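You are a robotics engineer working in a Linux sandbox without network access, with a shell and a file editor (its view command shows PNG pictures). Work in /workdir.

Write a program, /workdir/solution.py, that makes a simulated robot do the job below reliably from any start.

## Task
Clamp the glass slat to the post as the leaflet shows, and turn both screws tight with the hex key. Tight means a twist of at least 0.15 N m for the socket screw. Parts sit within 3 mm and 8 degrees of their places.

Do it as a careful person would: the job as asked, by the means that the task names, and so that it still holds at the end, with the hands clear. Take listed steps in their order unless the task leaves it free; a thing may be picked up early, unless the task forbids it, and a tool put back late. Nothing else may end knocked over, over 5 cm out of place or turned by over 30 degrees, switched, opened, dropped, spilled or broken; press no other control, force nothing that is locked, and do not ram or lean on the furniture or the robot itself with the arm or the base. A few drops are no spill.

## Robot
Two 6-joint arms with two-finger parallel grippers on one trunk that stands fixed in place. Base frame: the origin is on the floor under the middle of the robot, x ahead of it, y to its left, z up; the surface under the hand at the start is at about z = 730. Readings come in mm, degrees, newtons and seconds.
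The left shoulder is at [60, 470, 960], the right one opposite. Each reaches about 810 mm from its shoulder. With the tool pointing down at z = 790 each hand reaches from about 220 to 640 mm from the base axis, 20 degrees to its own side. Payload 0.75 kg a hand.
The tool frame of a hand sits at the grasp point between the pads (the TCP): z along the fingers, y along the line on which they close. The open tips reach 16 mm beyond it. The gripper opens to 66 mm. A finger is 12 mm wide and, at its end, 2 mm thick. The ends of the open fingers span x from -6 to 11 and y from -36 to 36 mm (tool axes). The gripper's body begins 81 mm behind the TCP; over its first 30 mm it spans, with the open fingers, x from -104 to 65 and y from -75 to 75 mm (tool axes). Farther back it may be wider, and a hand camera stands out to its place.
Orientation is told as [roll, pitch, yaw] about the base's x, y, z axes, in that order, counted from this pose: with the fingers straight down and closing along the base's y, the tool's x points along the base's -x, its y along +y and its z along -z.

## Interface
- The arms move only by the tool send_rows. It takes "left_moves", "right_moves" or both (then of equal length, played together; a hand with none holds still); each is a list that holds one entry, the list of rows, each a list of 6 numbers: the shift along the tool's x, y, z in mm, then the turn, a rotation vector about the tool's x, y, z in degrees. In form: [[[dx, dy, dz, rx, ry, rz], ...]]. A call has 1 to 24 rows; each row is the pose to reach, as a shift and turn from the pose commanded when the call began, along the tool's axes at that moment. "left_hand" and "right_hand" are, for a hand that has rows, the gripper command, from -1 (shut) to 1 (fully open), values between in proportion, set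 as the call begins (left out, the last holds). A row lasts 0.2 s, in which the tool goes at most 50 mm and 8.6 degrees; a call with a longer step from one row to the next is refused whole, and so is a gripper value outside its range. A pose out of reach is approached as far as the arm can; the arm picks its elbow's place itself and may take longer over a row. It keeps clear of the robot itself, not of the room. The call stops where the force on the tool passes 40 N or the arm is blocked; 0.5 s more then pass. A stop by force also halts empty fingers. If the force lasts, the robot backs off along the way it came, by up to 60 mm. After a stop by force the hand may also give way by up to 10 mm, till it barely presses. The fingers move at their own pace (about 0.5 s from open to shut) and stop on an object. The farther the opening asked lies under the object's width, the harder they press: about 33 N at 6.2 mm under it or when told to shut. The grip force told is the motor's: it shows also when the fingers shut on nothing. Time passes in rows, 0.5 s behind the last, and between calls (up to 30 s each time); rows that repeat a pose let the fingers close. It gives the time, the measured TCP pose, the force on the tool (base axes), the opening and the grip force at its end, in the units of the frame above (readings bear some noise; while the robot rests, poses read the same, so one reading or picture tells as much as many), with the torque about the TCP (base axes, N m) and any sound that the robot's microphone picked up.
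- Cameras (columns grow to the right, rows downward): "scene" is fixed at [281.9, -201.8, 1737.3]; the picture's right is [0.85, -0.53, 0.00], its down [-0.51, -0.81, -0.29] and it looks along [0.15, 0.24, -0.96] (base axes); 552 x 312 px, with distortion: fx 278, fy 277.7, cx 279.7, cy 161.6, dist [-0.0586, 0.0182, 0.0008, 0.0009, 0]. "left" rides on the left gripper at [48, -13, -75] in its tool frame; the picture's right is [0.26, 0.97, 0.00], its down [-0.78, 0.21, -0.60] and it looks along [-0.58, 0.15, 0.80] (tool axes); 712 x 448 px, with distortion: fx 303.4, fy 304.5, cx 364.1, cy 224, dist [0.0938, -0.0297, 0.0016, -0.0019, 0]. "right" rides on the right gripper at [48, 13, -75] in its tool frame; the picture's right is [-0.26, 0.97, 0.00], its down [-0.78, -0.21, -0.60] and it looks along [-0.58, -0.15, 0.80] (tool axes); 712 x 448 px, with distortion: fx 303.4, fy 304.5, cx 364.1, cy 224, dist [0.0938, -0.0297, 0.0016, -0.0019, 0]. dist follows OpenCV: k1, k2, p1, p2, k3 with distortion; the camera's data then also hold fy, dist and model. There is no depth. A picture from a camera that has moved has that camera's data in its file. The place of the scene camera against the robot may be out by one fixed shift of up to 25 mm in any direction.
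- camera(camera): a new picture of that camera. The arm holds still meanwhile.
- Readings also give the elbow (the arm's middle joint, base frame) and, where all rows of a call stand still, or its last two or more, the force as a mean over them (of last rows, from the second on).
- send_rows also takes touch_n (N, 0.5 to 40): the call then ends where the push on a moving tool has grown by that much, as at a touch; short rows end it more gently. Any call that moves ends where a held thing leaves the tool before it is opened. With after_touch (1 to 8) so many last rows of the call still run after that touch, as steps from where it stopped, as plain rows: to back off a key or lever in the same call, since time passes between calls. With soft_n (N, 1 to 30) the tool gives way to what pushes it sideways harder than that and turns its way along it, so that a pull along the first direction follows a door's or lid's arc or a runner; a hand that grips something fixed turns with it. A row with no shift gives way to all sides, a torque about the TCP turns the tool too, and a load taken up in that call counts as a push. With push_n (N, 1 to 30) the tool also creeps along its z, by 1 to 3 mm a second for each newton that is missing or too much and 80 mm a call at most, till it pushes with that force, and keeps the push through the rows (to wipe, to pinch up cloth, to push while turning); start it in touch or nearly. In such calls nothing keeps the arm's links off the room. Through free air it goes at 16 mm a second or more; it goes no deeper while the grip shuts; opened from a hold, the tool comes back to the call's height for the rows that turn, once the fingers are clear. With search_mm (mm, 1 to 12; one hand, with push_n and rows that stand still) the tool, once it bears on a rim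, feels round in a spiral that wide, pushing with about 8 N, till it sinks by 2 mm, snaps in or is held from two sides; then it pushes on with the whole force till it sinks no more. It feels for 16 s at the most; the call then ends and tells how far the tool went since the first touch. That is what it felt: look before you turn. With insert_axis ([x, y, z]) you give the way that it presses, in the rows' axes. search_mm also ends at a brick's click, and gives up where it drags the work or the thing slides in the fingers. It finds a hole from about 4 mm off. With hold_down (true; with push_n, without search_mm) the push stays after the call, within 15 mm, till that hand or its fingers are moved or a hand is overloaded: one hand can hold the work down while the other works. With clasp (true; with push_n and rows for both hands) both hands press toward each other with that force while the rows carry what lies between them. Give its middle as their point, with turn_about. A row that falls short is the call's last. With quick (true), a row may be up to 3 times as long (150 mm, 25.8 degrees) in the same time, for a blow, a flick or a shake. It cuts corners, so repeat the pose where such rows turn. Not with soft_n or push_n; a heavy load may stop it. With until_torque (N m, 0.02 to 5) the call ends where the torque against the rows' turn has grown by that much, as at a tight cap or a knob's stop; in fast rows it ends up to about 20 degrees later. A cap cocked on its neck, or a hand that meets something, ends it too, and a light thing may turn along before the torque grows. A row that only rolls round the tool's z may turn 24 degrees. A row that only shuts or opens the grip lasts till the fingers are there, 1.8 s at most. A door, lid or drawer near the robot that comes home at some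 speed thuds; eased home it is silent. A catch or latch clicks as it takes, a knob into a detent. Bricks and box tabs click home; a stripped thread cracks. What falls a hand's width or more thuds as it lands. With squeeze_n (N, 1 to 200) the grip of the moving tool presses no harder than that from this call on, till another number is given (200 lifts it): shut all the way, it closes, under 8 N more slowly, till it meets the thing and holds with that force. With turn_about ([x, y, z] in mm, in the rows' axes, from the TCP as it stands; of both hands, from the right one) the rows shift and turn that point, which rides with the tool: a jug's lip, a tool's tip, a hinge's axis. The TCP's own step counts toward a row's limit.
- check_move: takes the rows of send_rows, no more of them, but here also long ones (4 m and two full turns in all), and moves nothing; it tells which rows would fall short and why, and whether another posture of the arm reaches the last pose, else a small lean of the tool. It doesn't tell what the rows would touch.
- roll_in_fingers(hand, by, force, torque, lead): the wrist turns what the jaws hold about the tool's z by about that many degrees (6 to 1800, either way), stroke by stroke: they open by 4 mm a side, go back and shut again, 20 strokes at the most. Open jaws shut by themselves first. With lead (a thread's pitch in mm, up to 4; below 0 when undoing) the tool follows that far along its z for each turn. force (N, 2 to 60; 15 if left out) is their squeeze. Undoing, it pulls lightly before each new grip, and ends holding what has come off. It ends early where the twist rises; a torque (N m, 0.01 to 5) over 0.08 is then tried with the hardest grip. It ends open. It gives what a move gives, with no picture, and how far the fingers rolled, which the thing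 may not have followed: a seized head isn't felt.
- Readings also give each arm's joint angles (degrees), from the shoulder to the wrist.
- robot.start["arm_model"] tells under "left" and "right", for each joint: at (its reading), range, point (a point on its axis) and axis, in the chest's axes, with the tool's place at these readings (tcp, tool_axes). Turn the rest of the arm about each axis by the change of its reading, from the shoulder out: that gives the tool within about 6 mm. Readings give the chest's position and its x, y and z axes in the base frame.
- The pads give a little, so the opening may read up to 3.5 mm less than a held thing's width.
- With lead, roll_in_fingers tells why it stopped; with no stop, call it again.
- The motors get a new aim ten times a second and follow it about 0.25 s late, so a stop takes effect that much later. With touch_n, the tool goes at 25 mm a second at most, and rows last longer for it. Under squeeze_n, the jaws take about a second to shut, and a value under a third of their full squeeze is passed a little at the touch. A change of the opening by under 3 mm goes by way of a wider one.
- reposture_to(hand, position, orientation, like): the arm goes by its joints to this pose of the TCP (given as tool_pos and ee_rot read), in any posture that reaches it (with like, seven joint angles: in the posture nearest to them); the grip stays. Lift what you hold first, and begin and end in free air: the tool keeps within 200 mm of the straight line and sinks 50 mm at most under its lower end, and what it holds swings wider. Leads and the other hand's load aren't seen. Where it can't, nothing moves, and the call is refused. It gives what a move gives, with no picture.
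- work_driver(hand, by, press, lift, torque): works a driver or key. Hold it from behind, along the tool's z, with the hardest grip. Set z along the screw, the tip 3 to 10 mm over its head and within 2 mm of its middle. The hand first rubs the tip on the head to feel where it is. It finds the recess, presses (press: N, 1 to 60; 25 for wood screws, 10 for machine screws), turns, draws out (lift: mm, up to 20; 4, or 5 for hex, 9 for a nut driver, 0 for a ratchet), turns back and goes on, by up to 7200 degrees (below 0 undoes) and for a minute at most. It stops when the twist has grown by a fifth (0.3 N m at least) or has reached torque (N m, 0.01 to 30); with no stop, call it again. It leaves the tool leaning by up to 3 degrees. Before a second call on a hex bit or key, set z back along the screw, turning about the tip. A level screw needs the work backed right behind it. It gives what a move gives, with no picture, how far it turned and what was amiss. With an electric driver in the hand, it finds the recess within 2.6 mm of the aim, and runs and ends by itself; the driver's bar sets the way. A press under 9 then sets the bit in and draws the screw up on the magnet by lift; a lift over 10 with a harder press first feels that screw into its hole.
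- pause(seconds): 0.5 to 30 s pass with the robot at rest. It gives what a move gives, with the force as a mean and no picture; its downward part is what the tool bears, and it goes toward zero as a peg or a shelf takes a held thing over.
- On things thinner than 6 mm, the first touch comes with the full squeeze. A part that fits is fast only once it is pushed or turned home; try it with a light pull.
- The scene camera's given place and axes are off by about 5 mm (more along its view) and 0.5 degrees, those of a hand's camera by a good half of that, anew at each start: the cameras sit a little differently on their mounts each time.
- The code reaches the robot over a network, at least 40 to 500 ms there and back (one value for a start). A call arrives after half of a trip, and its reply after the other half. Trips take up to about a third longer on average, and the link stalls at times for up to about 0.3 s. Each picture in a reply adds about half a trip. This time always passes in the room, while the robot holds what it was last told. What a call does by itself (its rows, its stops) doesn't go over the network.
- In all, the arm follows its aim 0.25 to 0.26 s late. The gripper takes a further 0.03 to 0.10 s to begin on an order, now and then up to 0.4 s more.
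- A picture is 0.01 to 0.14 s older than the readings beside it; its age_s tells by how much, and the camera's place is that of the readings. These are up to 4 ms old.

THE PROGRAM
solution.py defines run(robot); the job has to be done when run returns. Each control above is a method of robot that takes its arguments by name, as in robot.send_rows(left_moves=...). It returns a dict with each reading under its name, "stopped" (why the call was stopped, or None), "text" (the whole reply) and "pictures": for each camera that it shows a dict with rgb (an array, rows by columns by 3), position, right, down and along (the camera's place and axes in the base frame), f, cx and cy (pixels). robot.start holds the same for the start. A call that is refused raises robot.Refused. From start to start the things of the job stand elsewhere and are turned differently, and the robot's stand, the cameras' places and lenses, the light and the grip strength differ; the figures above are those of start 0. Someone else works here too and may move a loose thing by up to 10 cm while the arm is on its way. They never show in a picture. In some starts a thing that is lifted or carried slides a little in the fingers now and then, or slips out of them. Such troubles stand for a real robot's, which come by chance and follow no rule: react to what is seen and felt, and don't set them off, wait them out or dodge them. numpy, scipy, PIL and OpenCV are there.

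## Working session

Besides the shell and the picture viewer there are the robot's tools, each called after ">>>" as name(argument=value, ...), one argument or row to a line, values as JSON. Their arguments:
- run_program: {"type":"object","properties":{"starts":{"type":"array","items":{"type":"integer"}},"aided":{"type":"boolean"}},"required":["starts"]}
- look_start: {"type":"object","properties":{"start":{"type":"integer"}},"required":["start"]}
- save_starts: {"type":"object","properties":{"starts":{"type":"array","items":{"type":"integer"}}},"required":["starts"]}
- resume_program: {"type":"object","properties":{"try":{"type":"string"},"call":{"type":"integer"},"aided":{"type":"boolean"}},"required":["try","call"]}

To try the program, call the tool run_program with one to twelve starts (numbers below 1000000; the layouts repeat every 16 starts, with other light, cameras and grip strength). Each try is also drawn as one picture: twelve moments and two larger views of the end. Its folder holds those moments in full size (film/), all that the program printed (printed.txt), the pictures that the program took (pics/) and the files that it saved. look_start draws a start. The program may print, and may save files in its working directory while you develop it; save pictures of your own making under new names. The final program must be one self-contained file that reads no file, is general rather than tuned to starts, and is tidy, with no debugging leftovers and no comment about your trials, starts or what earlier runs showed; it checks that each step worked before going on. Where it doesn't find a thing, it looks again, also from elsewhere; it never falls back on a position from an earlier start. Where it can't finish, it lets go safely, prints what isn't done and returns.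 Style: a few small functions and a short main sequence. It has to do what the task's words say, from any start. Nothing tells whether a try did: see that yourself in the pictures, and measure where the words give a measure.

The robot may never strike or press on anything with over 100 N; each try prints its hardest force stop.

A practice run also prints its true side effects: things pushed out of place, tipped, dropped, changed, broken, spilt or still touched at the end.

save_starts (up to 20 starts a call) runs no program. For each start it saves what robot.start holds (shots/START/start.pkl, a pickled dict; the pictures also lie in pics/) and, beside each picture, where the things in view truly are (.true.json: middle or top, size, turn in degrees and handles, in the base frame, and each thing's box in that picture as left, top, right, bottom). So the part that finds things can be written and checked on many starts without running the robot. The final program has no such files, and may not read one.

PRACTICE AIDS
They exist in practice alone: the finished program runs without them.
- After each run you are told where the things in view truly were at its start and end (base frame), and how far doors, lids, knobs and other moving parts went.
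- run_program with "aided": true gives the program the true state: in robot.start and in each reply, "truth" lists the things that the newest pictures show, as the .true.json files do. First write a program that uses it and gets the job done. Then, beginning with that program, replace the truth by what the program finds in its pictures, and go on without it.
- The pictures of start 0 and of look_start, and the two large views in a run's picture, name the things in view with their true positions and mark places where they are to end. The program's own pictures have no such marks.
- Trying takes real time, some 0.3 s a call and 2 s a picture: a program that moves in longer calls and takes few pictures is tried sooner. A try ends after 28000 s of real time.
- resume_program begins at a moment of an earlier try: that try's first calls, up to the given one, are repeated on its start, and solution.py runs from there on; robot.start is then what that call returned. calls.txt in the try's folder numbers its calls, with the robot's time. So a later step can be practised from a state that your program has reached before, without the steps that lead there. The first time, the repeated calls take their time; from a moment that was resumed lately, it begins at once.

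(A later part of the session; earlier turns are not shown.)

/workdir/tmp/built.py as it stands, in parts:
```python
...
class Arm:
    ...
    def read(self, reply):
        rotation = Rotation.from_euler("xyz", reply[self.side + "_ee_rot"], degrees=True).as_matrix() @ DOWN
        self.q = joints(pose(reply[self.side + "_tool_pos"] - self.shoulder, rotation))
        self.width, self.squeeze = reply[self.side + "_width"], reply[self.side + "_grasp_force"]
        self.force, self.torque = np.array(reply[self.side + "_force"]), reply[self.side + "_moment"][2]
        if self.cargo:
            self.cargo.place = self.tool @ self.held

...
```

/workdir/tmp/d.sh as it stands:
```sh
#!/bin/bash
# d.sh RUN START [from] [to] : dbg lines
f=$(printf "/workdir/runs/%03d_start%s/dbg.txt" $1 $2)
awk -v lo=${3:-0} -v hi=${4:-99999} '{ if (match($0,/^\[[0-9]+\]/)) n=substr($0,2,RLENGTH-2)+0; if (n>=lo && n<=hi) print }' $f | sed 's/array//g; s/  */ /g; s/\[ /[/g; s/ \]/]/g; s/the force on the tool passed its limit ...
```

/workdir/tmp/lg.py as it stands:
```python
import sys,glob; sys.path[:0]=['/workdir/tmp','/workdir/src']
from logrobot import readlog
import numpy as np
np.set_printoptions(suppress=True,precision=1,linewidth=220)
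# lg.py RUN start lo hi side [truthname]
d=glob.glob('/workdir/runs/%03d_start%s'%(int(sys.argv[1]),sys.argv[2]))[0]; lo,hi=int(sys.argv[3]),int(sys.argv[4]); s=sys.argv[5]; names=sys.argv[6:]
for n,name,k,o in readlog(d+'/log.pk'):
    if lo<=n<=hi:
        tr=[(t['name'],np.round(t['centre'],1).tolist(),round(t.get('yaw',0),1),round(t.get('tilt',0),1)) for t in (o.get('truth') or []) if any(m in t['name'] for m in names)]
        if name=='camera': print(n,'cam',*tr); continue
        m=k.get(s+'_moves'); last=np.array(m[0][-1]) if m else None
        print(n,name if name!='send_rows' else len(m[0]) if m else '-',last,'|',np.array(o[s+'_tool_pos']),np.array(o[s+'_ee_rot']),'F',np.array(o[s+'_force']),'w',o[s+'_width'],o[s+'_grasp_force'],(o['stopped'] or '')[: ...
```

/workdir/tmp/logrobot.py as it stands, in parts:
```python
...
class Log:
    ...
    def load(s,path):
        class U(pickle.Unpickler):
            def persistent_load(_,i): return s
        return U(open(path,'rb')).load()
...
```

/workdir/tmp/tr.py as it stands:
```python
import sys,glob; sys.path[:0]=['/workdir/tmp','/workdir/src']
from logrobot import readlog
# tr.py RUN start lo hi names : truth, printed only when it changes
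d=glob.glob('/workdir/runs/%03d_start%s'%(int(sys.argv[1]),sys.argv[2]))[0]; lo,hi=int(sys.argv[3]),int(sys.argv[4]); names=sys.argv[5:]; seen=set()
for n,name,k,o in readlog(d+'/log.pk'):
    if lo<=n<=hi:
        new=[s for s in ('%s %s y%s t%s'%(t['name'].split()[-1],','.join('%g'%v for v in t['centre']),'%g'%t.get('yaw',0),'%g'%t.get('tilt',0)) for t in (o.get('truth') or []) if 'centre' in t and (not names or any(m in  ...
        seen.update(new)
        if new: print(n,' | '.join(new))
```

View /workdir/tmp/a.png

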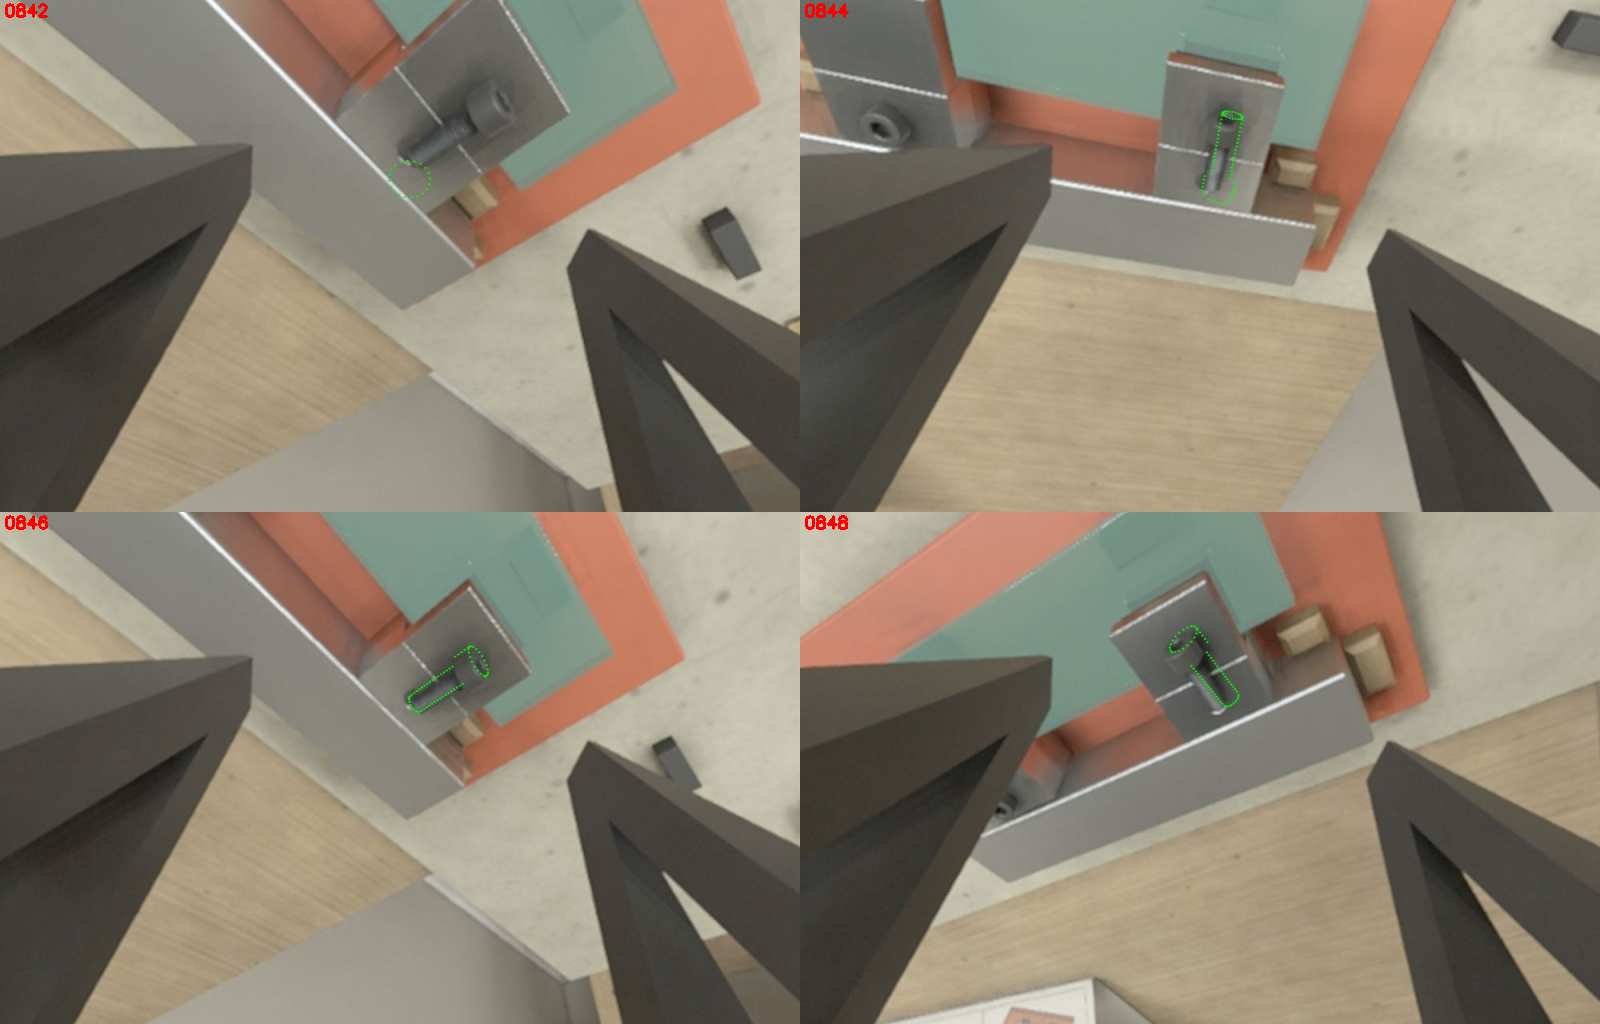

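```bash
cd /workdir; W=170 tmp/d.sh 42 35 835 877 | grep -v "lift\|off"; python3 tmp/tr.py 42 35 800 877 screw jig | tail -32 | cut -c1-120
```

```text
[835] feel 2.2 [0.88 0.37 4.34 -0.1 -0.76 -0.08] [-9.1 3.4 0.]
[837] feel 3.2 [-0.1 -0.07 6.12 -0.31 -0.79 -0.28] [-7.4 2.1 0.6]
[839] home [1.33 -2.59 -0.65 -0.44 -0.35 -0.15] [-2.1 2. 0.6]
[841] thread [2.14 0.82 2.45] [-2.2 0.4 5.7]
[843] open 37.6 [-0.8 -0.5 5.8] [518.53 289.2 816.06]
[845] refit post 0.63 [-0.13 0.77 -0.02 -0.]
[845] refit screw 0.49 [-2.01 -0.73 -0. -0.38]
[845] fitted screw [-2.01 -0.73 -0. 0. -0. -0.38]
[848] refit post 0.73 [0.78 -0.05 -0.01 0.15]
[853] rolled [1.08 0.86 1.7] 12.4 0.06
[863] rolled [0.85 -2.5 1.27] 0.0 0.02
[868] rolled [-1.75 0.79 -2.73] 0.0 -0.02
[875] rolled [-0.93 -1.77 -0.25] 0.0 -0.02
[877] MARK screw1
800 screw 304,132,759 y-14 t0 | screw 302,101,759 y-82 t0 | jig 507,349,759 y-92 t0
817 screw 304,131,759 y-14 t1
820 screw 304,131,759 y-14 t0
824 screw 303,130,759 y-14 t0
825 screw 303,130,760 y-14 t0
826 screw 303,130,785 y-15 t0
827 screw 302,129,824 y-15 t0
828 screw 518,288,848 y31 t1
830 screw 512,282,828 y31 t0
832 screw 513,281,821 y30 t1
833 screw 513,283,819 y31 t1
834 screw 514,283,820 y31 t1
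835 screw 513,282,814 y31 t0
836 screw 515,282,814 y31 t0
837 screw 514,282,813 y31 t0
838 screw 514,285,804 y31 t1
839 screw 513,285,800 y31 t0
840 screw 512,285,797 y31 t0
841 screw 514,286,797 y31 t1
843 screw 518,286,796 y29 t0
853 screw 517,287,794 y88 t0
854 screw 517,287,794 y87 t0
855 screw 525,267,795 y150 t0 | jig 512,329,759 y-90 t0
856 screw 524,258,795 y150 t0 | jig 512,320,759 y-90 t0
857 screw 524,257,795 y150 t0
858 screw 525,248,795 y150 t0 | jig 512,311,759 y-90 t0
```

```bash
cd /workdir; python3 tmp/lg.py 42 35 848 864 left | cut -c1-260; for s in 37 38 39 40; do grep -B3 -A3 "held thing left" runs/042_start$s/dbg.txt | grep -v "slide" | cut -c1-100 | tail -12; echo; done
```

```text
848 cam
849 3 [-1.7 -2.4 27.  -0.2 -1.   0. ] | [515.4 289.1 830.1] [  2.5   0.8 132.8] F [ 2.1 -0.2  2.9] w 25.8 0.0 
850 3 [  7.6  -2.7 -18.4   1.2   2.2   0.2] | [518.4 288.7 832.6] [  2.2   1.1 132.7] F [-4.9  1.  -1.8] w 25.8 0.1 
851 5 [-7.   2.6 29.1 -0.8 -1.9 -0.2] | [517.9 289.  820. ] [  2.1   1.2 132.7] F [ 1.8 -1.   2.7] w 25.8 0.0 
852 3 [0. 0. 0. 0. 0. 0.] | [516.4 288.2 817.9] [  2.3   0.9 132.9] F [-2.4 -0.3  4.9] w 12.5 5.8 
853 14 [  0.    0.    0.    0.   -0.  -55.8] | [515.8 287.  817.4] [   2.1   -1.5 -170.8] F [-4.7  0.2  6.4] w 12.4 5.5 
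854 3 [0. 0. 0. 0. 0. 0.] | [515.7 285.7 817.6] [   2.1   -1.4 -171.3] F [-3.7 -0.4  5. ] w 26.1 0.0 
855 14 [ 0.  0.  0. -0.  0. 56.] | [520.  303.  816.5] [  1.4  -0.1 131.7] F [-2.6  7.   9.1] w 25.7 0.0 
856 3 [ 13.7  10.4 -15.7  -0.1   2.6  -0.4] | [518.2 294.4 816.9] [  2.    0.5 134.2] F [-0.9  9.6 -2.6] w 25.3 0.0 
857 3 [ 5.1  3.9 -7.   0.3  0.9  1.2] | [518.3 293.9 817.4] [  2.    0.6 133.5] F [-2.4 15.  -3.5] w 25.2 0.0 
858 3 [ 2.8  4.  -1.4 -0.1  0.3  0.5] | [515.9 284.3 818.8] [  2.2   0.9 132.6] F [-2.6 12.  -5. ] w 25.3 0.1 
859 3 [-4.3 -5.   0.1 -0.1 -0.3 -0.5] | [513.7 269.6 822.8] [  3.    2.4 132. ] F [ 6.2 -3.1 -1.9] w 26.1 0.1 
860 3 [-15.1 -11.9   6.7   0.3  -1.9  -0.8] | [515.6 286.5 820.2] [  2.6   1.3 132.8] F [ 7.4 -2.8 -2.2] w 26.1 0.0 
861 3 [-1.5 -2.1  7.5  0.1 -0.4 -0. ] | [516.1 289.1 819.6] [  2.2   1.1 132.5] F [ 0.   0.1 -0.4] w 26.1 0.0 
862 3 [0. 0. 0. 0. 0. 0.] | [516.1 290.  819.5] [  2.2   1.1 132.8] F [ 0.6 -0.5 -0.4] w 0.0 0.0 
863 14 [  0.    0.    0.   -0.    0.  -56.1] | [516.  290.4 817.8] [   2.2   -1.2 -170.9] F [ 2.  -1.4 -0.7] w 0.0 0.0 
864 3 [0. 0. 0. 0. 0. 0.] | [516.1 290.5 817.9] [   2.2   -1.1 -171.2] F [-0.2 -0.5 -0.8] w 25.9 0.1 
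[589]   rolled [-1.6   0.42 -0.33] 12.5 0.06
[598]   rolled [5.06 1.48 0.48] 12.6 0.04
[608]   rolled [3.95 0.98 3.3 ] 12.4 0.06
[619]   ! send_rows stopped in row 4 (left hand): the held thing left the tool; the commanded pose i
[621] MARK screws
[624] refit key 0.81 [ 1.65 -1.26 -0.03  0.86]
[626] refit key 0.7 [ 0.14 -0.2  -0.01 -0.07]

[689] fitted screw [-2.15 -1.58 -0.01  0.   -0.    0.  ]
[691] refit post 0.68 [ 0.68 -0.47 -0.01  0.48]
[701]   rolled [-1.25 -2.46 -1.  ] 10.5 0.09
[706]   ! send_rows stopped in row 4 (left hand): the held thing left the tool; the commanded pose i
[719]   ! send_rows stopped in row 7 (left hand): the held thing left the tool; the commanded pose i
[729]   rolled [-2.94 -0.63 -1.32] 11.9 -0.03
[731] MARK screws
[733] refit key 0.84 [ 3.69  3.03 -0.03 -0.63]

[608] refit post 0.85 [ 1.29 -0.12 -0.    0.19]
[616]   rolled [-0.26 -0.05 -1.11] 11.9 0.04
[623]   rolled [ 1.11 -0.64  3.33] 12.2 0.03
[632]   ! send_rows stopped in row 8 (left hand): the held thing left the tool; the commanded pose i
[643]   rolled [-2.41  2.19 -4.7 ] 11.3 0.06
[645] MARK screw1
[647] refit screw 0.83 [ 0.67  1.44  0.   -0.18]

[477]   rolled [ 0.6  -0.26  1.63] 12.2 0.01
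[485]   rolled [ 1.29 -0.98  0.38] 12.4 0.02
[490]   rolled [-1.07 -1.11  0.45] 12.3 0.02
[497]   ! send_rows stopped in row 4 (left hand): the held thing left the tool; the commanded pose i
[499] MARK screw1
[502] refit screw 0.85 [ 2.88  1.75  0.   -0.14]
[504] refit screw 0.81 [ 0.24 -0.42  0.01 -0.19]
```

```bash
cd /workdir; W=130 tmp/d.sh 42 42 592 780 | grep -v "lift\|off\|ease\|refit post" | head -120
```

```text
[592] MARK screws
[594] refit key 0.62 [1.72 1.2 -0.01 -0.79]
[596] refit key 0.77 [0.58 1.58 -0.02 -0.34]
[600] reach key [-0.13 0.13 0.54 -0.04 0.19 0.06]
[602] width 17.2 18
[603] gripped 0.76 [0.87 -0.37 -0.03 -0. -0. -0.14] [1.53 -0.37 0.62]
[608] hold key 0.8 0.8 17.2 [-0.07 -0.07 -0.02 -0. 0. -0.26]
[610] hold key 0.73 0.73 17.2 [0.13 0.52 -0.04 0. -0.01 0.54]
[613] hover [-0.62 -0.59 -0.6 -0.19 0.03 -0.08]
[614] feel 2.2 [-1.28 -1.05 0.49 -0.4 -0.33 -0.08] [-5.1 1.3 3.1]
[615] feel 3.2 [-1.99 -0.38 0.79 -0.25 -0.5 -0.59] [-2.1 0.5 4.7]
[616] feel 4.4 [-0.4 0.72 0.88 -0.09 -0.77 -0.09] [2.4 -1. 4.8]
[618] feel 0 [0.22 0.88 1.28 -0.16 -0.89 0.21] [2.5 -1.6 8.8]
[621] out 18.79 [0.2 -0.2 -4.8]
[624] hover [-0.54 0.15 1.09 0.22 0.45 0.12]
[625] feel 2.2 [-1.17 -0.57 1.09 0.03 0.4 -0.17] [-3.5 1.8 4.8]
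[626] feel 3.2 [0.66 0.44 5.69 -0.08 -0.35 -0.37] [-3. 1.4 -0.8]
[629] ! send_rows stopped in row 11 (left hand): the torque grew by the amount asked; the commanded pose is now the measured one |
[631] t 151.25 1.69 0.24 17.3
[632] t 154.3 2.14 0.3 17.3
[636] out 24.77 [-0.6 -0.6 -5.5]
[641] hold key 0.75 0.8 17.2 [-0.11 -0.5 -2.75 -0. -0.2 -1.07]
[643] hold key 0.82 0.82 17.2 [0.14 -0.19 -0.04 -0. -0.01 -0.06]
[644] hover [0.32 -0.51 0.38 -0.03 -0.15 -0.1]
[645] feel 2.2 [-1.34 0.24 -1.12 0.19 0.07 0.3] [-0.3 0. 11.7]
[646] feel 3.2 [-0.98 1.49 -0.72 0.28 -0.1 -0.5] [-3.8 1.2 10.1]
[647] feel 4.4 [-0.33 -0.12 -0.42 -0.07 -0.29 0.1] [0.5 -0.8 8.1]
[649] feel 0 [0.15 0.12 0.78 0.06 -0.33 0.2] [-3.5 -0.4 7.4]
[652] out 18.07 [0.9 0. -5.2]
[657] hover [-0.82 -0.4 0.18 -0.08 0.16 0.1]
[658] feel 2.2 [-0.33 -0.52 0.58 -0.07 -0.29 0.1] [-8.6 0.3 3.2]
[659] feel 3.2 [-0.28 0.09 0.78 -0.06 -0.5 -0.8] [0.6 -0.9 6.3]
[660] feel 4.4 [-0.26 0.92 1.38 0.06 -0.56 0.4] [1.4 0. 2.6]
[663] feel 0 [0.71 -1.41 3.47 -0.24 -0.83 -0.] [0.6 0.3 3.5]
[669] out 16.38 [0.6 0.9 -5.3]
[672] hover [0.58 0.4 -0.02 0.14 0.16 0.2]
[673] feel 2.2 [0.15 -0.24 1.88 -0.03 -0.16 0.3] [-4.8 -0.1 4.2]
[675] feel 3.2 [-0.12 0.17 4.68 0.16 -0.27 -1.79] [0.2 -0.1 6.2]
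[677] ! send_rows stopped in row 3 (left hand): the torque grew by the amount asked; the commanded pose is now the measured one | 
[679] t -108.86 1.74 0.56 19.2
[687] out 23.47 [0.3 -0.1 -4.5]
[691] hold key 0.63 0.66 17.2 [0.01 0.29 -2.43 0. -0.08 -0.14]
[691] refit key's stand 0.76 [-0.66 3.58 -0.01 -0.04]
[693] hold key 0.73 0.73 17.2 [-0.02 0.02 0. -0. -0. -0.01]
[693] refit key's stand 0.66 [-0.21 0.49 -0. -0.03]
[698] hover [1.01 0.8 0.51 0.1 -0.07 0.06]
[699] feel 2.2 [-0.53 1.94 0.1 -0. -0.17 0.06] [-9.7 7. 2.7]
[700] feel 3.2 [-1.55 0.99 0.28 -0.21 0.02 -0.04] [-2.9 2.5 6.7]
[701] feel 4.4 [0.13 -0.82 0.98 -0.38 -0.48 -0.35] [-4.3 3.7 6.]
[702] feel 0 [0.01 -0.73 1.68 -0.39 -0.49 0.26] [4.7 -3.3 9.9]
[706] hold key 0.67 0.77 17.1 [0.84 -0.18 -2.79 0. -0.06 0.73]
[706] refit key's stand 0.72 [0.1 -0.02 -0. -0.09]
[708] hold key 0.82 0.82 17.1 [-0.02 -0.02 -0.01 -0. -0. 0.03]
[708] refit key's stand 0.75 [-0.02 -0.14 0. -0.02]
[709] hover [0.27 -0.65 -0.21 -0.14 -0.07 -0.19]
[710] feel 2.2 [-0.44 -0.26 -1.21 -0.14 -0.08 -0.09] [-2.3 2.8 10.3]
[711] feel 3.2 [-1.13 1.5 -1.11 -0.04 0.03 0.21] [-3.6 2.9 8.5]
[712] feel 4.4 [-0.14 1.02 -0.43 -0.34 -0.09 0.01] [4.3 -3.4 12.2]
[713] feel 0 [2.14 -1.89 0.32 -1.01 -0.62 -0.] [-4.5 3.6 8.3]
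[717] hold key 0.7 0.7 17.1 [0.04 0.01 -0. -0. -0. 0.25]
[717] refit key's stand 0.69 [-0.05 0.49 -0. -0.05]
[719] hold key 0.66 0.67 17.1 [0.2 -0.23 -2.46 0. -0.06 -0.33]
[719] refit key's stand 0.74 [0.03 -0.26 -0. -0.08]
[722] hover [-0.25 -0.65 0.02 -0.08 0.13 0.]
[723] feel 2.2 [-1.7 1.6 -1.88 0.01 0.33 0.1] [-0.9 2.2 10.3]
[724] feel 3.2 [-0.21 0.73 -0.9 -0.28 0.02 0.4] [6.6 -5.1 14.4]
[725] feel 4.4 [1.08 0.47 -0.22 -0.57 -0.1 0.1] [-5.1 5.5 6.6]
[726] feel 0 [0.88 0.21 1.67 -0.67 -0.1 0.2] [-7.9 7.9 6.5]
[730] hold key 0.65 0.73 15.6 [0. -0.04 -3.34 0. -0.07 -0.46]
[730] refit key's stand 0.69 [0.02 0.06 -0. 0.19]
[732] hold key 0.78 0.78 15.6 [0. -0.09 -0.01 0. -0. -0.21]
[732] refit key's stand 0.78 [0.05 0.02 -0. 0.06]
[733] hover [-0.3 -0.5 0.15 -0.1 0.02 -0.11]
[734] feel 2.2 [-2.59 2.13 -1.55 -0.02 0.32 0.19] [-8.2 6.3 7.2]
[735] feel 3.2 [-1.27 1.65 -1.46 -0.2 -0.08 0.18] [3.1 -1.2 11.7]
[736] feel 4.4 [-0.22 -0.1 -0.88 -0.49 -0.3 -0.12] [-5.6 4.4 5.2]
[737] feel 0 [0.78 -0.4 -0.6 -0.68 -0.5 0.17] [1.2 -0.9 9.8]
[738] MISHAP the key does not go in
[741] hold key 0.71 0.76 15.4 [-0.06 -0.06 -1.08 -0. -0.08 0.06]
[741] refit key's stand 0.76 [-0.97 3.73 -0.01 0.16]
[743] hold key 0.82 0.82 15.4 [0.02 -0.05 0. -0. -0. -0.01]
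[743] refit key's stand 0.74 [0.07 0.28 -0. -0.13]
[748] hover [1.42 -0.2 -0.04 -0.31 -0.28 -0.08]
[749] feel 2.2 [0.93 0.2 -1.64 -0.31 -0.28 -0.08] [-8.9 8.2 9.4]
[750] feel 3.2 [-1.18 -0.32 -0.77 -0.52 -0.09 0.12] [7.3 -6.1 15.4]
[751] feel 4.4 [0.9 -1.75 0.11 -0.81 -0.41 0.01] [-8.7 6.5 7.3]
[752] feel 0 [0.85 2.01 1.55 -0.31 -0.38 0.12] [3. -1.7 11.8]
[756] hold key 0.57 0.74 14.3 [-0.04 0.21 -2.69 -0. 0.03 0.51]
[756] refit key's stand 0.67 [-0.24 0.41 -0. -0.16]
[758] hold key 0.82 0.82 14.3 [-0.03 -0.01 0. -0. 0. -0.03]
[758] refit key's stand 0.77 [0.37 -0.07 -0. 0.16]
[762] hover [-0.18 -1. -0.11 0.03 0.23 0.12]
[763] feel 2.2 [0.24 -1.89 4.65 -0.44 -0.39 0.11] [-5.3 4.2 -0.3]
[765] feel 3.2 [0.59 -2.41 8.24 -0.52 -0.7 0.01] [-0.5 -0.1 2.]
[767] home [-0.93 0.13 -24.94 -0.17 0.32 0.25] [2.6 -1.6 2.4]
[769] home [-1.54 0.94 -14.82 0.23 0.34 0.06] [-2.2 2.8 1.5]
[771] home [-1.79 1.09 -4.32 0.33 0.44 0.08] [-2.3 4.3 2.]
[773] home [-2.19 1.4 -1.03 0.33 0.44 0.08] [-6.9 7.4 3.3]
[775] open 40.1 [-5.3 3.3 -0.7] [489.34 111.77 828.5]
[778] refit key 0.58 [0.19 -0.94 -0.04 -2.46]
[778] MARK tight
[780] refit ridge 0.85 [6.06 2.45 0.01 0.36]
```

```bash
cd /workdir; python3 tmp/tr.py 42 42 592 780 key screw | cut -c1-90 | sed 's/screw/s/g; s/key/k/' | paste -sd';' | fold -w 2000
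```

```text
592 s 513,424,791 y168 t0 | s 511,300,791 y86 t0 | k 488,113,796 y-88 t3;601 k 489,113,796 y-89 t3;602 k 489,113,797 y-88 t3;604 k 490,111,860 y-88 t2;605 k 490,111,891 y-88 t2;606 k 501,225,892 y26 t3;607 k 513,300,893 y103 t3;609 k 512,300,873 y103 t3;610 k 512,300,872 y103 t3;611 k 513,297,863 y103 t3;612 k 512,297,863 y103 t3;613 k 514,299,866 y104 t3;614 k 514,299,862 y104 t2;615 s 511,300,791 y87 t0 | k 515,299,862 y104 t2;616 s 511,300,791 y90 t0 | k 513,298,862 y104 t2;617 s 511,300,791 y98 t0 | k 513,299,862 y107 t2;618 s 511,300,791 y95 t0 | k 513,299,862 y103 t2;619 s 511,300,791 y96 t0 | k 513,299,862 y104 t2;621 k 515,298,881 y104 t2;622 k 515,298,883 y103 t1;623 k 511,300,866 y103 t1;624 k 513,300,864 y103 t2;625 k 513,300,862 y104 t1;626 s 511,300,791 y108 t0 | k 512,300,858 y104 t0;628 s 511,300,791 y-82 t0 | k 512,301,857 y-86 t1;629 s 511,300,791 y-165 t0 | k 512,300,857 y-170 t1;631 s 511,300,791 y-166 t0 | k 512,300,857 y-172 t1;632 s 511,300,791 y-169 t0 | k 512,300,857 y-174 t1;633 k 512,300,857 y-173 t1;635 k 512,300,857 y-171 t1;636 k 516,298,881 y-171 t1;637 k 515,299,891 y-171 t1;638 k 513,349,892 y-59 t1;639 k 512,398,893 y53 t1;640 k 511,426,894 y118 t1;642 k 512,425,871 y118 t1;643 k 512,425,870 y118 t1;644 k 513,425,863 y118 t1;645 s 513,424,791 y167 t0 | k 513,425,862 y117 t1;646 k 513,424,862 y117 t2;648 s 513,424,791 y171 t0 | k 513,425,862 y121 t1;650 k 513,425,862 y118 t1;652 k 514,424,880 y118 t1;653 k 514,424,881 y118 t1;654 k 512,426,863 y117 t1;655 k 512,424,863 y116 t1;656 k 513,424,864 y117 t1;657 k 514,425,865 y117 t1;658 k 513,426,862 y117 t1;659 s 513,424,791 y166 t0 | k 513,425,862 y118 t2;660 s 513,424,791 y161 t0 | k 513,424,862 y116 t1;661 s 513,424,792 y-174 t0 | k 513,425,860 y121 t1;662 s 513,424,791 y-178 t0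 | k 513,425,860 y117 t1;663 s 513,424,791 y-179 t0 | k 513,425,859 y117 t1;664 k 513,425,858 y117 t1;665 s 513,424,791 y-8 t0 | k 513,426,857 y-71 t2;666 s 513,424,791 y-93 t0 | k 513,425,857 y-157 t2;667 k 513
,425,857 y-156 t2;669 k 514,425,873 y-156 t2;670 k 513,424,877 y117 t3;671 k 511,423,866 y117 t2;672 k 512,424,865 y117 t2;673 k 511,424,861 y117 t2;674 s 513,424,791 y-112 t0 | k 513,424,859 y121 t1;675 s 513,424,791 y-113 t0;676 k 513,424,859 y121 t0;677 s 513,424,791 y-121 t0 | k 513,424,859 y113 t0;679 k 513,424,859 y112 t0;685 k 513,424,859 y115 t0;687 k 517,424,882 y114 t1;688 k 516,424,892 y114 t1;689 k 498,235,891 y-7 t0;690 k 488,110,874 y-88 t0;691 k 487,110,873 y-88 t0;692 k 488,112,853 y-88 t0;694 k 489,115,838 y-87 t0;695 k 489,114,843 y-87 t0;696 k 490,113,847 y-88 t0;697 k 487,113,841 y-88 t0;698 k 488,112,842 y-88 t0;699 k 489,112,841 y-88 t0;700 k 489,112,841 y-89 t1;701 k 488,113,841 y-88 t1;702 k 488,113,841 y-89 t2;703 k 488,112,853 y-89 t2;704 k 488,112,878 y-89 t2;705 k 487,113,872 y-89 t2;707 k 488,113,848 y-88 t2;708 k 488,113,847 y-88 t2;709 k 488,112,842 y-88 t2;710 k 488,112,841 y-88 t2;711 k 488,111,841 y-88 t1;713 k 487,112,841 y-88 t2;714 k 488,110,856 y-88 t2;715 k 488,110,874 y-88 t2;716 k 488,111,873 y-88 t3;718 k 489,112,848 y-87 t3;720 k 490,112,841 y-88 t3;722 k 490,111,841 y-88 t3;723 k 490,110,841 y-88 t2;724 k 489,110,841 y-89 t2;725 k 489,110,841 y-88 t3;726 k 488,111,841 y-88 t2;727 k 488,108,857 y-89 t2;728 k 488,108,874 y-88 t2;729 k 488,113,876 y-88 t2;731 k 488,113,845 y-88 t2;732 k 488,113,844 y-88 t2;733 k 490,111,841 y-88 t2;734 k 491,110,841 y-89 t2;737 k 489,111,841 y-88 t2;738 k 491,109,855 y-89 t2;739 k 490,109,872 y-89 t2;740 k 490,107,873 y-88 t3;741 k 490,107,872 y-88 t3;742 k 488,111,847 y-88 t2;743 k 487,111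,847 y-88 t2;744 k 489,113,841 y-88 t2;745 k 491,112,841 y-88 t2;746 k 491,111,841 y-88 t2;747 k 489,109,841 y-88 t2;752 k 488,110,841 y-89 t1;753 k 490,108,854 y-89 t1;754 k 490,107,878 y-89 t1;755 k 489,114,872 y-89 t1;757 k 489,114,848 y-88 t1;758 k 488,114,847 y-88 t1;759 k 487,114,838 y-88 t1;760 k 489,113,838 y-88 t1;761 k 488,111,844 y-88 t1;762 k 489,114,842 y-88 t1;763 k 488,115,835 y-88 t1;764 k 4
88,115,832 y-88 t1;765 k 488,115,831 y-88 t1;766 k 489,113,820 y-88 t0;768 s 511,300,791 y-168 t0 | k 489,112,816 y-88 t2;769 k 489,113,810 y-88 t2;770 k 489,113,805 y-88 t2;771 k 489,113,799 y-88 t2;772 k 489,113,798 y-88 t2;773 k 489,113,796 y-88 t2
```

```bash
cd /workdir; cat > tmp/keyst.py <<'E'
import sys,glob,pickle,re,numpy as np
run=int(sys.argv[1])
for d in sorted(glob.glob('/workdir/runs/%03d_start*'%run),key=lambda d:int(d.split('start')[1])):
    L=open(d+'/dbg.txt').read().split('\n'); f=open(d+'/log.pk','rb'); K={}; S={}; key=None; sc=[]
    while True:
        try: n,name,k,o=pickle.load(f)
        except EOFError: break
        for t in o.get('truth') or []:
            if t['name']=='hex key': key=t
        s=[t for t in o.get('truth') or [] if 'screw' in t['name']]
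        if s: sc=s
        K[n]=key; S[n]=sc
    out=[]; on=False
    for l in L:
        w=l.replace('[',' ').replace(']',' ').split()
        if len(w)<3 or not w[0].isdigit(): continue
        n=int(w[0])
        if w[1]=='reach' and w[2]=='key': on=True; out.append('\n  PICK t%d'%K[n]['tilt'])
        if w[1]=='reach' and w[2]!='key': on=False
        if not on: continue
        if w[1]=='hover':
            c=np.array(K[n]['centre']); s=min(S[n],key=lambda t:np.linalg.norm(t['centre']-c)) if S[n] else None
            off=c-s['centre']; out.append('| %d %s t%d '%(n,'(%d,%d)z%d'%(off[0],off[1],s['centre'][2]-790) if np.hypot(*off[:2])<20 else 'stand',K[n]['tilt']))
        if w[1]=='feel': out[-1]+='f'; last=float(w[5]); out[-1]=re.sub(r'\{.*\}','',out[-1])+'{%.1f}'%last
        if w[1]=='!' : out[-1]+='T'
    if out: print('##',d.split('start')[1],' '.join(out))
E
python3 tmp/keyst.py 42
```

```text
## 32 
  PICK t0 
  PICK t0 | 698 (1,3)z1 t0 ffff{0.8} | 711 (1,3)z1 t2 ffff{0.7} | 722 (1,3)z1 t2 ffff{0.8} | 740 (1,4)z1 t3 ffff{6.0} | 755 (1,-3)z1 t7 f{3.9} | 765 (1,-4)z1 t8 f{7.0} | 781 (4,-4)z1 t8 f{8.2} | 793 (3,-3)z1 t8 f{4.8} | 809 (3,-5)z1 t8 f{4.0} | 821 (3,-5)z1 t9 f{5.3} | 830 (3,-5)z1 t9 f{7.6} | 848 (4,-4)z1 t9 ff{8.1} | 863 (4,-4)z1 t9 f{4.2} | 872 (3,-5)z1 t9 f{6.0} | 885 (3,-5)z1 t9 f{6.0} | 895 (4,-5)z1 t9 f{6.4} | 915 stand t9 f{6.8} 
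  PICK t90 
  PICK t90 | 998 stand t3 ff{6.5} 
  PICK t90 | 1042 stand t3 f{6.8}
## 34 
  PICK t3 | 1061 stand t3 ffff{6.1} | 1077 stand t2 ff{4.4}T | 1099 (1,1)z1 t1 ff{4.1}T | 1120 stand t1 f{8.3}
## 36 
  PICK t3 | 619 (4,-3)z1 t3 f{3.5} | 630 (4,-2)z1 t2 f{4.8} | 639 (4,-1)z1 t1 f{4.6}T | 661 (4,2)z1 t1 fff{5.7}T | 682 stand t1 ffff{1.1} | 696 stand t0 ffff{1.4} | 707 stand t0 ffff{1.8} | 721 stand t0 ffff{0.9} | 735 stand t0 f{6.1}
## 37 
  PICK t3
## 38 
  PICK t3 | 755 (2,-2)z1 t3 ffff{3.4}T | 779 (2,1)z1 t1 ffff{1.9} | 795 (-1,3)z1 t3 ffff{4.9} | 812 (0,-5)z1 t9 f{4.4} | 828 (1,-6)z1 t9 f{4.8} | 837 (0,-5)z1 t9 f{5.0} | 849 (1,-5)z1 t9 f{6.3} | 865 (2,-5)z1 t10 f{4.3} | 877 (2,-6)z1 t10 ff{6.8} | 897 stand t10 fff{12.5} 
  PICK t90 | 949 stand t3 ffff{1.7} | 960 stand t3 ffff{1.5} | 972 stand t3 ffff{1.1} | 985 stand t2 ffff{1.3}
## 39 
  PICK t0 | 729 (-1,1)z2 t1 f{3.3} | 738 (1,1)z1 t1 ffff{5.0}T | 768 (3,-3)z1 t5 f{4.2} | 783 (4,-4)z1 t7 f{3.3} | 794 (-1,2)z1 t3 ffff{-1.2} | 809 (0,2)z1 t2 ffff{0.2} | 821 (0,3)z1 t2 ffff{4.9}T | 848 stand t0 f{6.0}
## 40 
  PICK t3 | 587 (2,-5)z2 t3 f{4.9} | 600 (2,-2)z2 t2 ffff{-0.2} | 616 (0,-2)z2 t0 fff{5.0} | 635 (1,-3)z1 t1 ffff{-0.3} | 646 (0,-1)z1 t1 fff{4.6}T | 668 (2,-1)z1 t1 ffff{4.1}T | 693 stand t1 f{5.0}
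## 42 
  PICK t3 | 613 (3,-1)z1 t3 ffff{1.3} | 624 (2,0)z1 t2 ff{5.7}T | 644 (0,1)z1 t1 ffff{0.8} | 657 (1,1)z1 t1 ffff{3.5} | 672 (-1,0)z1 t2 ff{4.7}T | 698 stand t0 ffff{1.7} | 709 stand t2 ffff{0.3} | 722 stand t3 ffff{1.7} | 733 stand t2 ffff{-0.6} | 748 stand t2 ffff{1.6} | 762 stand t1 ff{8.2}
## 43 
  PICK t0 | 733 (-12,-1)z14 t1 ffff{-1.0} | 752 (-14,1)z14 t3 ff{6.4} | 763 (-13,9)z15 t3 f{6.5} | 778 (-13,9)z15 t3 f{8.9} | 787 (-14,9)z15 t3 f{7.6} | 801 (-14,9)z15 t3 ff{5.6} | 820 (-13,6)z15 t3 f{5.3} | 832 (-15,4)z15 t3 f{6.6} | 849 (14,-10)z14 t2 f{3.6} | 863 stand t3 f{4.5} | 875 (10,-12)z15 t2 f{7.5} | 889 (11,-11)z15 t2 f{8.9} | 901 (12,-11)z15 t2 f{5.3} | 912 (12,-13)z15 t2 ff{6.4} | 928 (12,-13)z15 t2 f{7.0} | 936 (12,-12)z15 t2 f{8.2} | 956 stand t2 ffff{1.5} | 970 stand t1 f{8.8}
```

```bash
cd /workdir; W=170 tmp/d.sh 42 38 442 490 | grep -v "lift\|off\|home"; python3 tmp/tr.py 42 38 400 590 cover | cut -c1-90 | head -30; echo; W=170 tmp/d.sh 42 37 296 354 | head -24; python3 tmp/tr.py 42 37 296 354 pad;  W=170 tmp/d.sh 42 37 636 697 | head -30; python3 tmp/tr.py 42 37 636 697 key;  W=170 tmp/d.sh 42 45 585 601
```

```text
[442] refit post 0.75 [0.41 0.21 -0.02 0.09]
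[442] refit cover 0.71 [-0.92 -0.1 -1.07 0.18]
[442] fitted cover [-0.92 -0.1 -1.07 0. 0. 0.18]
[442] MARK cover1
[444] refit cover 0.68 [-1.17 2.56 0.3 0.16]
[446] refit cover 0.63 [-0.09 -0.12 0.94 -0.04]
[448] reach cover [-0.04 0.46 -0.25 0.18 -0.08 0.19]
[450] width 43.7 44
[451] gripped 0.57 [-0.72 0.12 0.84 0.01 -0.39 -0.18] [1.06 0.12 0.71]
[455] hold cover 0.72 0.72 43.7 [0.37 0.07 -0.46 -0.01 0.29 -0.14]
[460] open 65.4 [0.7 0. 0.4] [352.33 314.93 765.27]
[461] MISHAP no grip serves to fit the cover
[463] open 65.4 [2.1 -0.5 2.5] [354.21 314.06 809.95]
[466] refit cover 0.63 [-0.13 -0.12 -0.44 0.13]
[468] refit cover 0.72 [0.31 0.21 -0.18 0.03]
[470] refit cover 0.72 [-0.03 -0.03 0.27 -0.3]
[471] reach cover [0.72 0.1 -1.07 0.31 -0.03 -0.14]
[473] width 43.7 44
[474] gripped 0.72 [0.23 0.18 -0.14 -0. 0.2 -0.2] [-1.29 0.18 -0.64]
[478] hold cover 0.73 0.73 43.7 [0.1 0.03 -0.11 0. 0.05 0.05]
[483] open 65.9 [1.6 -1. 0.2] [348.04 317.33 764.08]
[484] MISHAP no grip serves to fit the cover
[486] open 65.9 [1.1 0.5 1.7] [349.7 316.63 809.16]
[489] refit cover 0.63 [0.12 -0.34 -0.19 0.13]
400 cover 317,764,751 y131 t7 | cover 604,752,751 y-3 t7
422 cover 606,752,751 y-4 t7
425 cover 609,752,782 y-4 t7
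426 cover 607,751,845 y-4 t7
427 cover 497,301,836 y-90 t0
428 cover 497,301,835 y-90 t0
429 cover 494,302,815 y-91 t1
431 cover 495,303,800 y-90 t1
432 cover 501,300,798 y-90 t1
433 cover 501,302,797 y-90 t1
434 cover 500,304,791 y-90 t2
435 cover 501,304,791 y-90 t1
436 cover 500,304,790 y-90 t0
438 cover 500,302,790 y-90 t0
439 cover 499,302,790 y-90 t0
449 cover 316,764,751 y131 t7
452 cover 319,767,777 y131 t7
453 cover 319,766,800 y131 t7
454 cover 351,315,782 y60 t8
456 cover 354,316,754 y60 t8
457 cover 357,315,752 y60 t7
458 cover 358,314,751 y60 t7
475 cover 359,314,776 y60 t7
476 cover 360,313,801 y60 t7
477 cover 353,316,782 y60 t8
478 cover 352,316,782 y60 t8
479 cover 355,315,754 y60 t7
480 cover 356,315,752 y61 t7
481 cover 356,315,751 y61 t7
482 cover 356,314,751 y61 t7

[297] width 39.0 40
[298] gripped 0.89 [0.82 0.08 0.01 -0.01 -0.2 -0.23] [-1.94 0.08 -0.41]
[299] lift [3.73 2.46 3.48 0.65 -0.74 0.06]
[303] MISHAP test drop of pad
[305] open 26.2 [-2.1 0.4 1.9] [437.05 390.95 831.71]
[306] off [0.03 -1.31 1.03 -0.26 -0.15 -0.02]
[308] refit pad 0.0 [-5.27 0.17 -1.9 -0.49]
[310] find pad 0 0.76 [436.1 390.26 764.15]
[312] close 0.49 (([435.63, 392.54, 760.55]), -2, 0, np.float64(0.6217598831381208))
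[315] find pad 1 0.53 [435.72 392.76 760.52]
[317] find pad 2 0.59 [437. 387.56 761.28]
[319] close 0.39 (([436.03, 389.83, 760.27]), 175, 0, np.float64(0.6113365119274724))
[322] find pad 3 0.27 [503.14 800.08 749.62]
[324] find pad 4 0.31 [488.94 838.51 750.14]
[326] find pad 5 0.31 [435.47 390.63 760.03]
[328] find pad 6 0.24 [485.87 133.59 750.63]
[330] find pad 7 0.24 [215.46 604.14 749.98]
[332] find pad 8 0.44 [278.93 -112.14 750.12]
[334] find pad 9 0.26 [485.28 801.73 750.35]
[336] find pad 10 0.37 [434.22 390.52 760.67]
[338] find pad 11 0.27 [472.23 128.42 784.44]
[340] find pad 12 0.24 [484.74 423.78 770.8]
[342] find pad 13 0.15 [469.93 93.29 783.83]
[344] find pad 14 0.24 [637.19 661.72 750.3]
296 pad 317,673,753 y-91 t1 | pad 388,671,753 y-91 t0
297 pad 316,672,753 y-91 t0
299 pad 313,670,775 y-91 t1
300 pad 314,672,798 y-91 t1
301 pad 442,388,821 y-91 t1
302 pad 440,388,772 y-95 t41
[636] width 16.8 18
[637] gripped 0.73 [0.14 -0. -0.02 0. -0. -0.05] [-0.56 -0. 3.65]
[638] lift [-1.2 0.53 -3.19 -0.07 -0.08 0.05]
[642] MISHAP test drop of key
[644] open 25.9 [1.8 0.8 2.5] [504.84 235.52 944.71]
[645] off [0.65 0.26 -1.75 0.18 0.5 -0.08]
[647] refit key 0.0 [-0.21 2.08 -0. 1.37]
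[649] find key 0 0.48 [534.59 251.17 787.]
[651] close 0.25 (([614.23, 183.65, 742.]), 131, 0, np.float64(0.0))
[654] find key 1 0.35 [589.98 249.77 745.]
[654] close 0.0 None
[656] find key 2 0.48 [556.16 232.86 763.53]
[656] close 0.0 None
[659] find key 3 0.43 [578.71 154.17 741.99]
[661] close 0.23 (([623.12, 163.94, 746.14]), 47, 3, np.float64(0.0))
[664] find key 4 0.36 [559.38 213.44 744.27]
[666] close 0.39 (([598.96, 237.65, 733.]), 144, 87, np.float64(0.48174199418902525))
[669] find key 5 0.36 [417.4 284.32 783.99]
[671] close 0.0 None
[671] find key 6 0.0 None
[673] find key 7 0.0 None
[673] find key 8 0.0 None
[675] find key 9 0.0 None
[677] find key 10 0.33 [594.16 248.49 742.]
[679] find key 11 0.5 [569.84 262.19 773.31]
[681] close 0.44 (([603.65, 246.13, 732.99]), 138, 87, np.float64(0.4286650474343812))
[684] find key 12 0.06 [491.44 404.78 800.]
[686] find key 13 0.22 [491.09 99.99 769.89]
[688] find key 14 0.0 None
[690] find key 15 0.31 [665.77 226.96 730.]
636 key 492,103,797 y-91 t3
638 key 493,103,860 y-91 t3
639 key 493,103,876 y-91 t3
640 key 513,234,899 y-91 t3
641 key 713,148,739 y-132 t90
[585] MISHAP the pad does not go in
[588] hold pad 0.84 0.84 38.8 [-0.2 0.08 -0.11 0.06 -0.37 -0.04]
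[591] home [-1.47 -1.41 -1.22 -0.35 0.14 0.35] [6.5 4.3 13.5]
[593] home [-0.95 -1.31 -0.95 -0.35 0.04 0.25] [4.7 3.5 13.3]
[595] open 46.9 [1.5 0.1 0.3] [389.83 673.14 764.01]
[596] off [-1.52 -0.55 -0.54 0.07 -0.02 0.1]
[598] refit pad 0.91 [-0.2 -0.26 -1.31 0.23]
[598] CRASH steps.py 42, in go g_handle.py 262, in persist i_job.py 65, in fit_part g_handle.py 295, in relocate d_arm.Trouble: no grip serves to move the pad
[600] open 65.7 [-1.3 -0.2 1.] [371.73 653.09 843.62]
[601] off [-1.35 -0.31 -2.62 -0.18 0.15 0.17]
[601] MARK pad1
```

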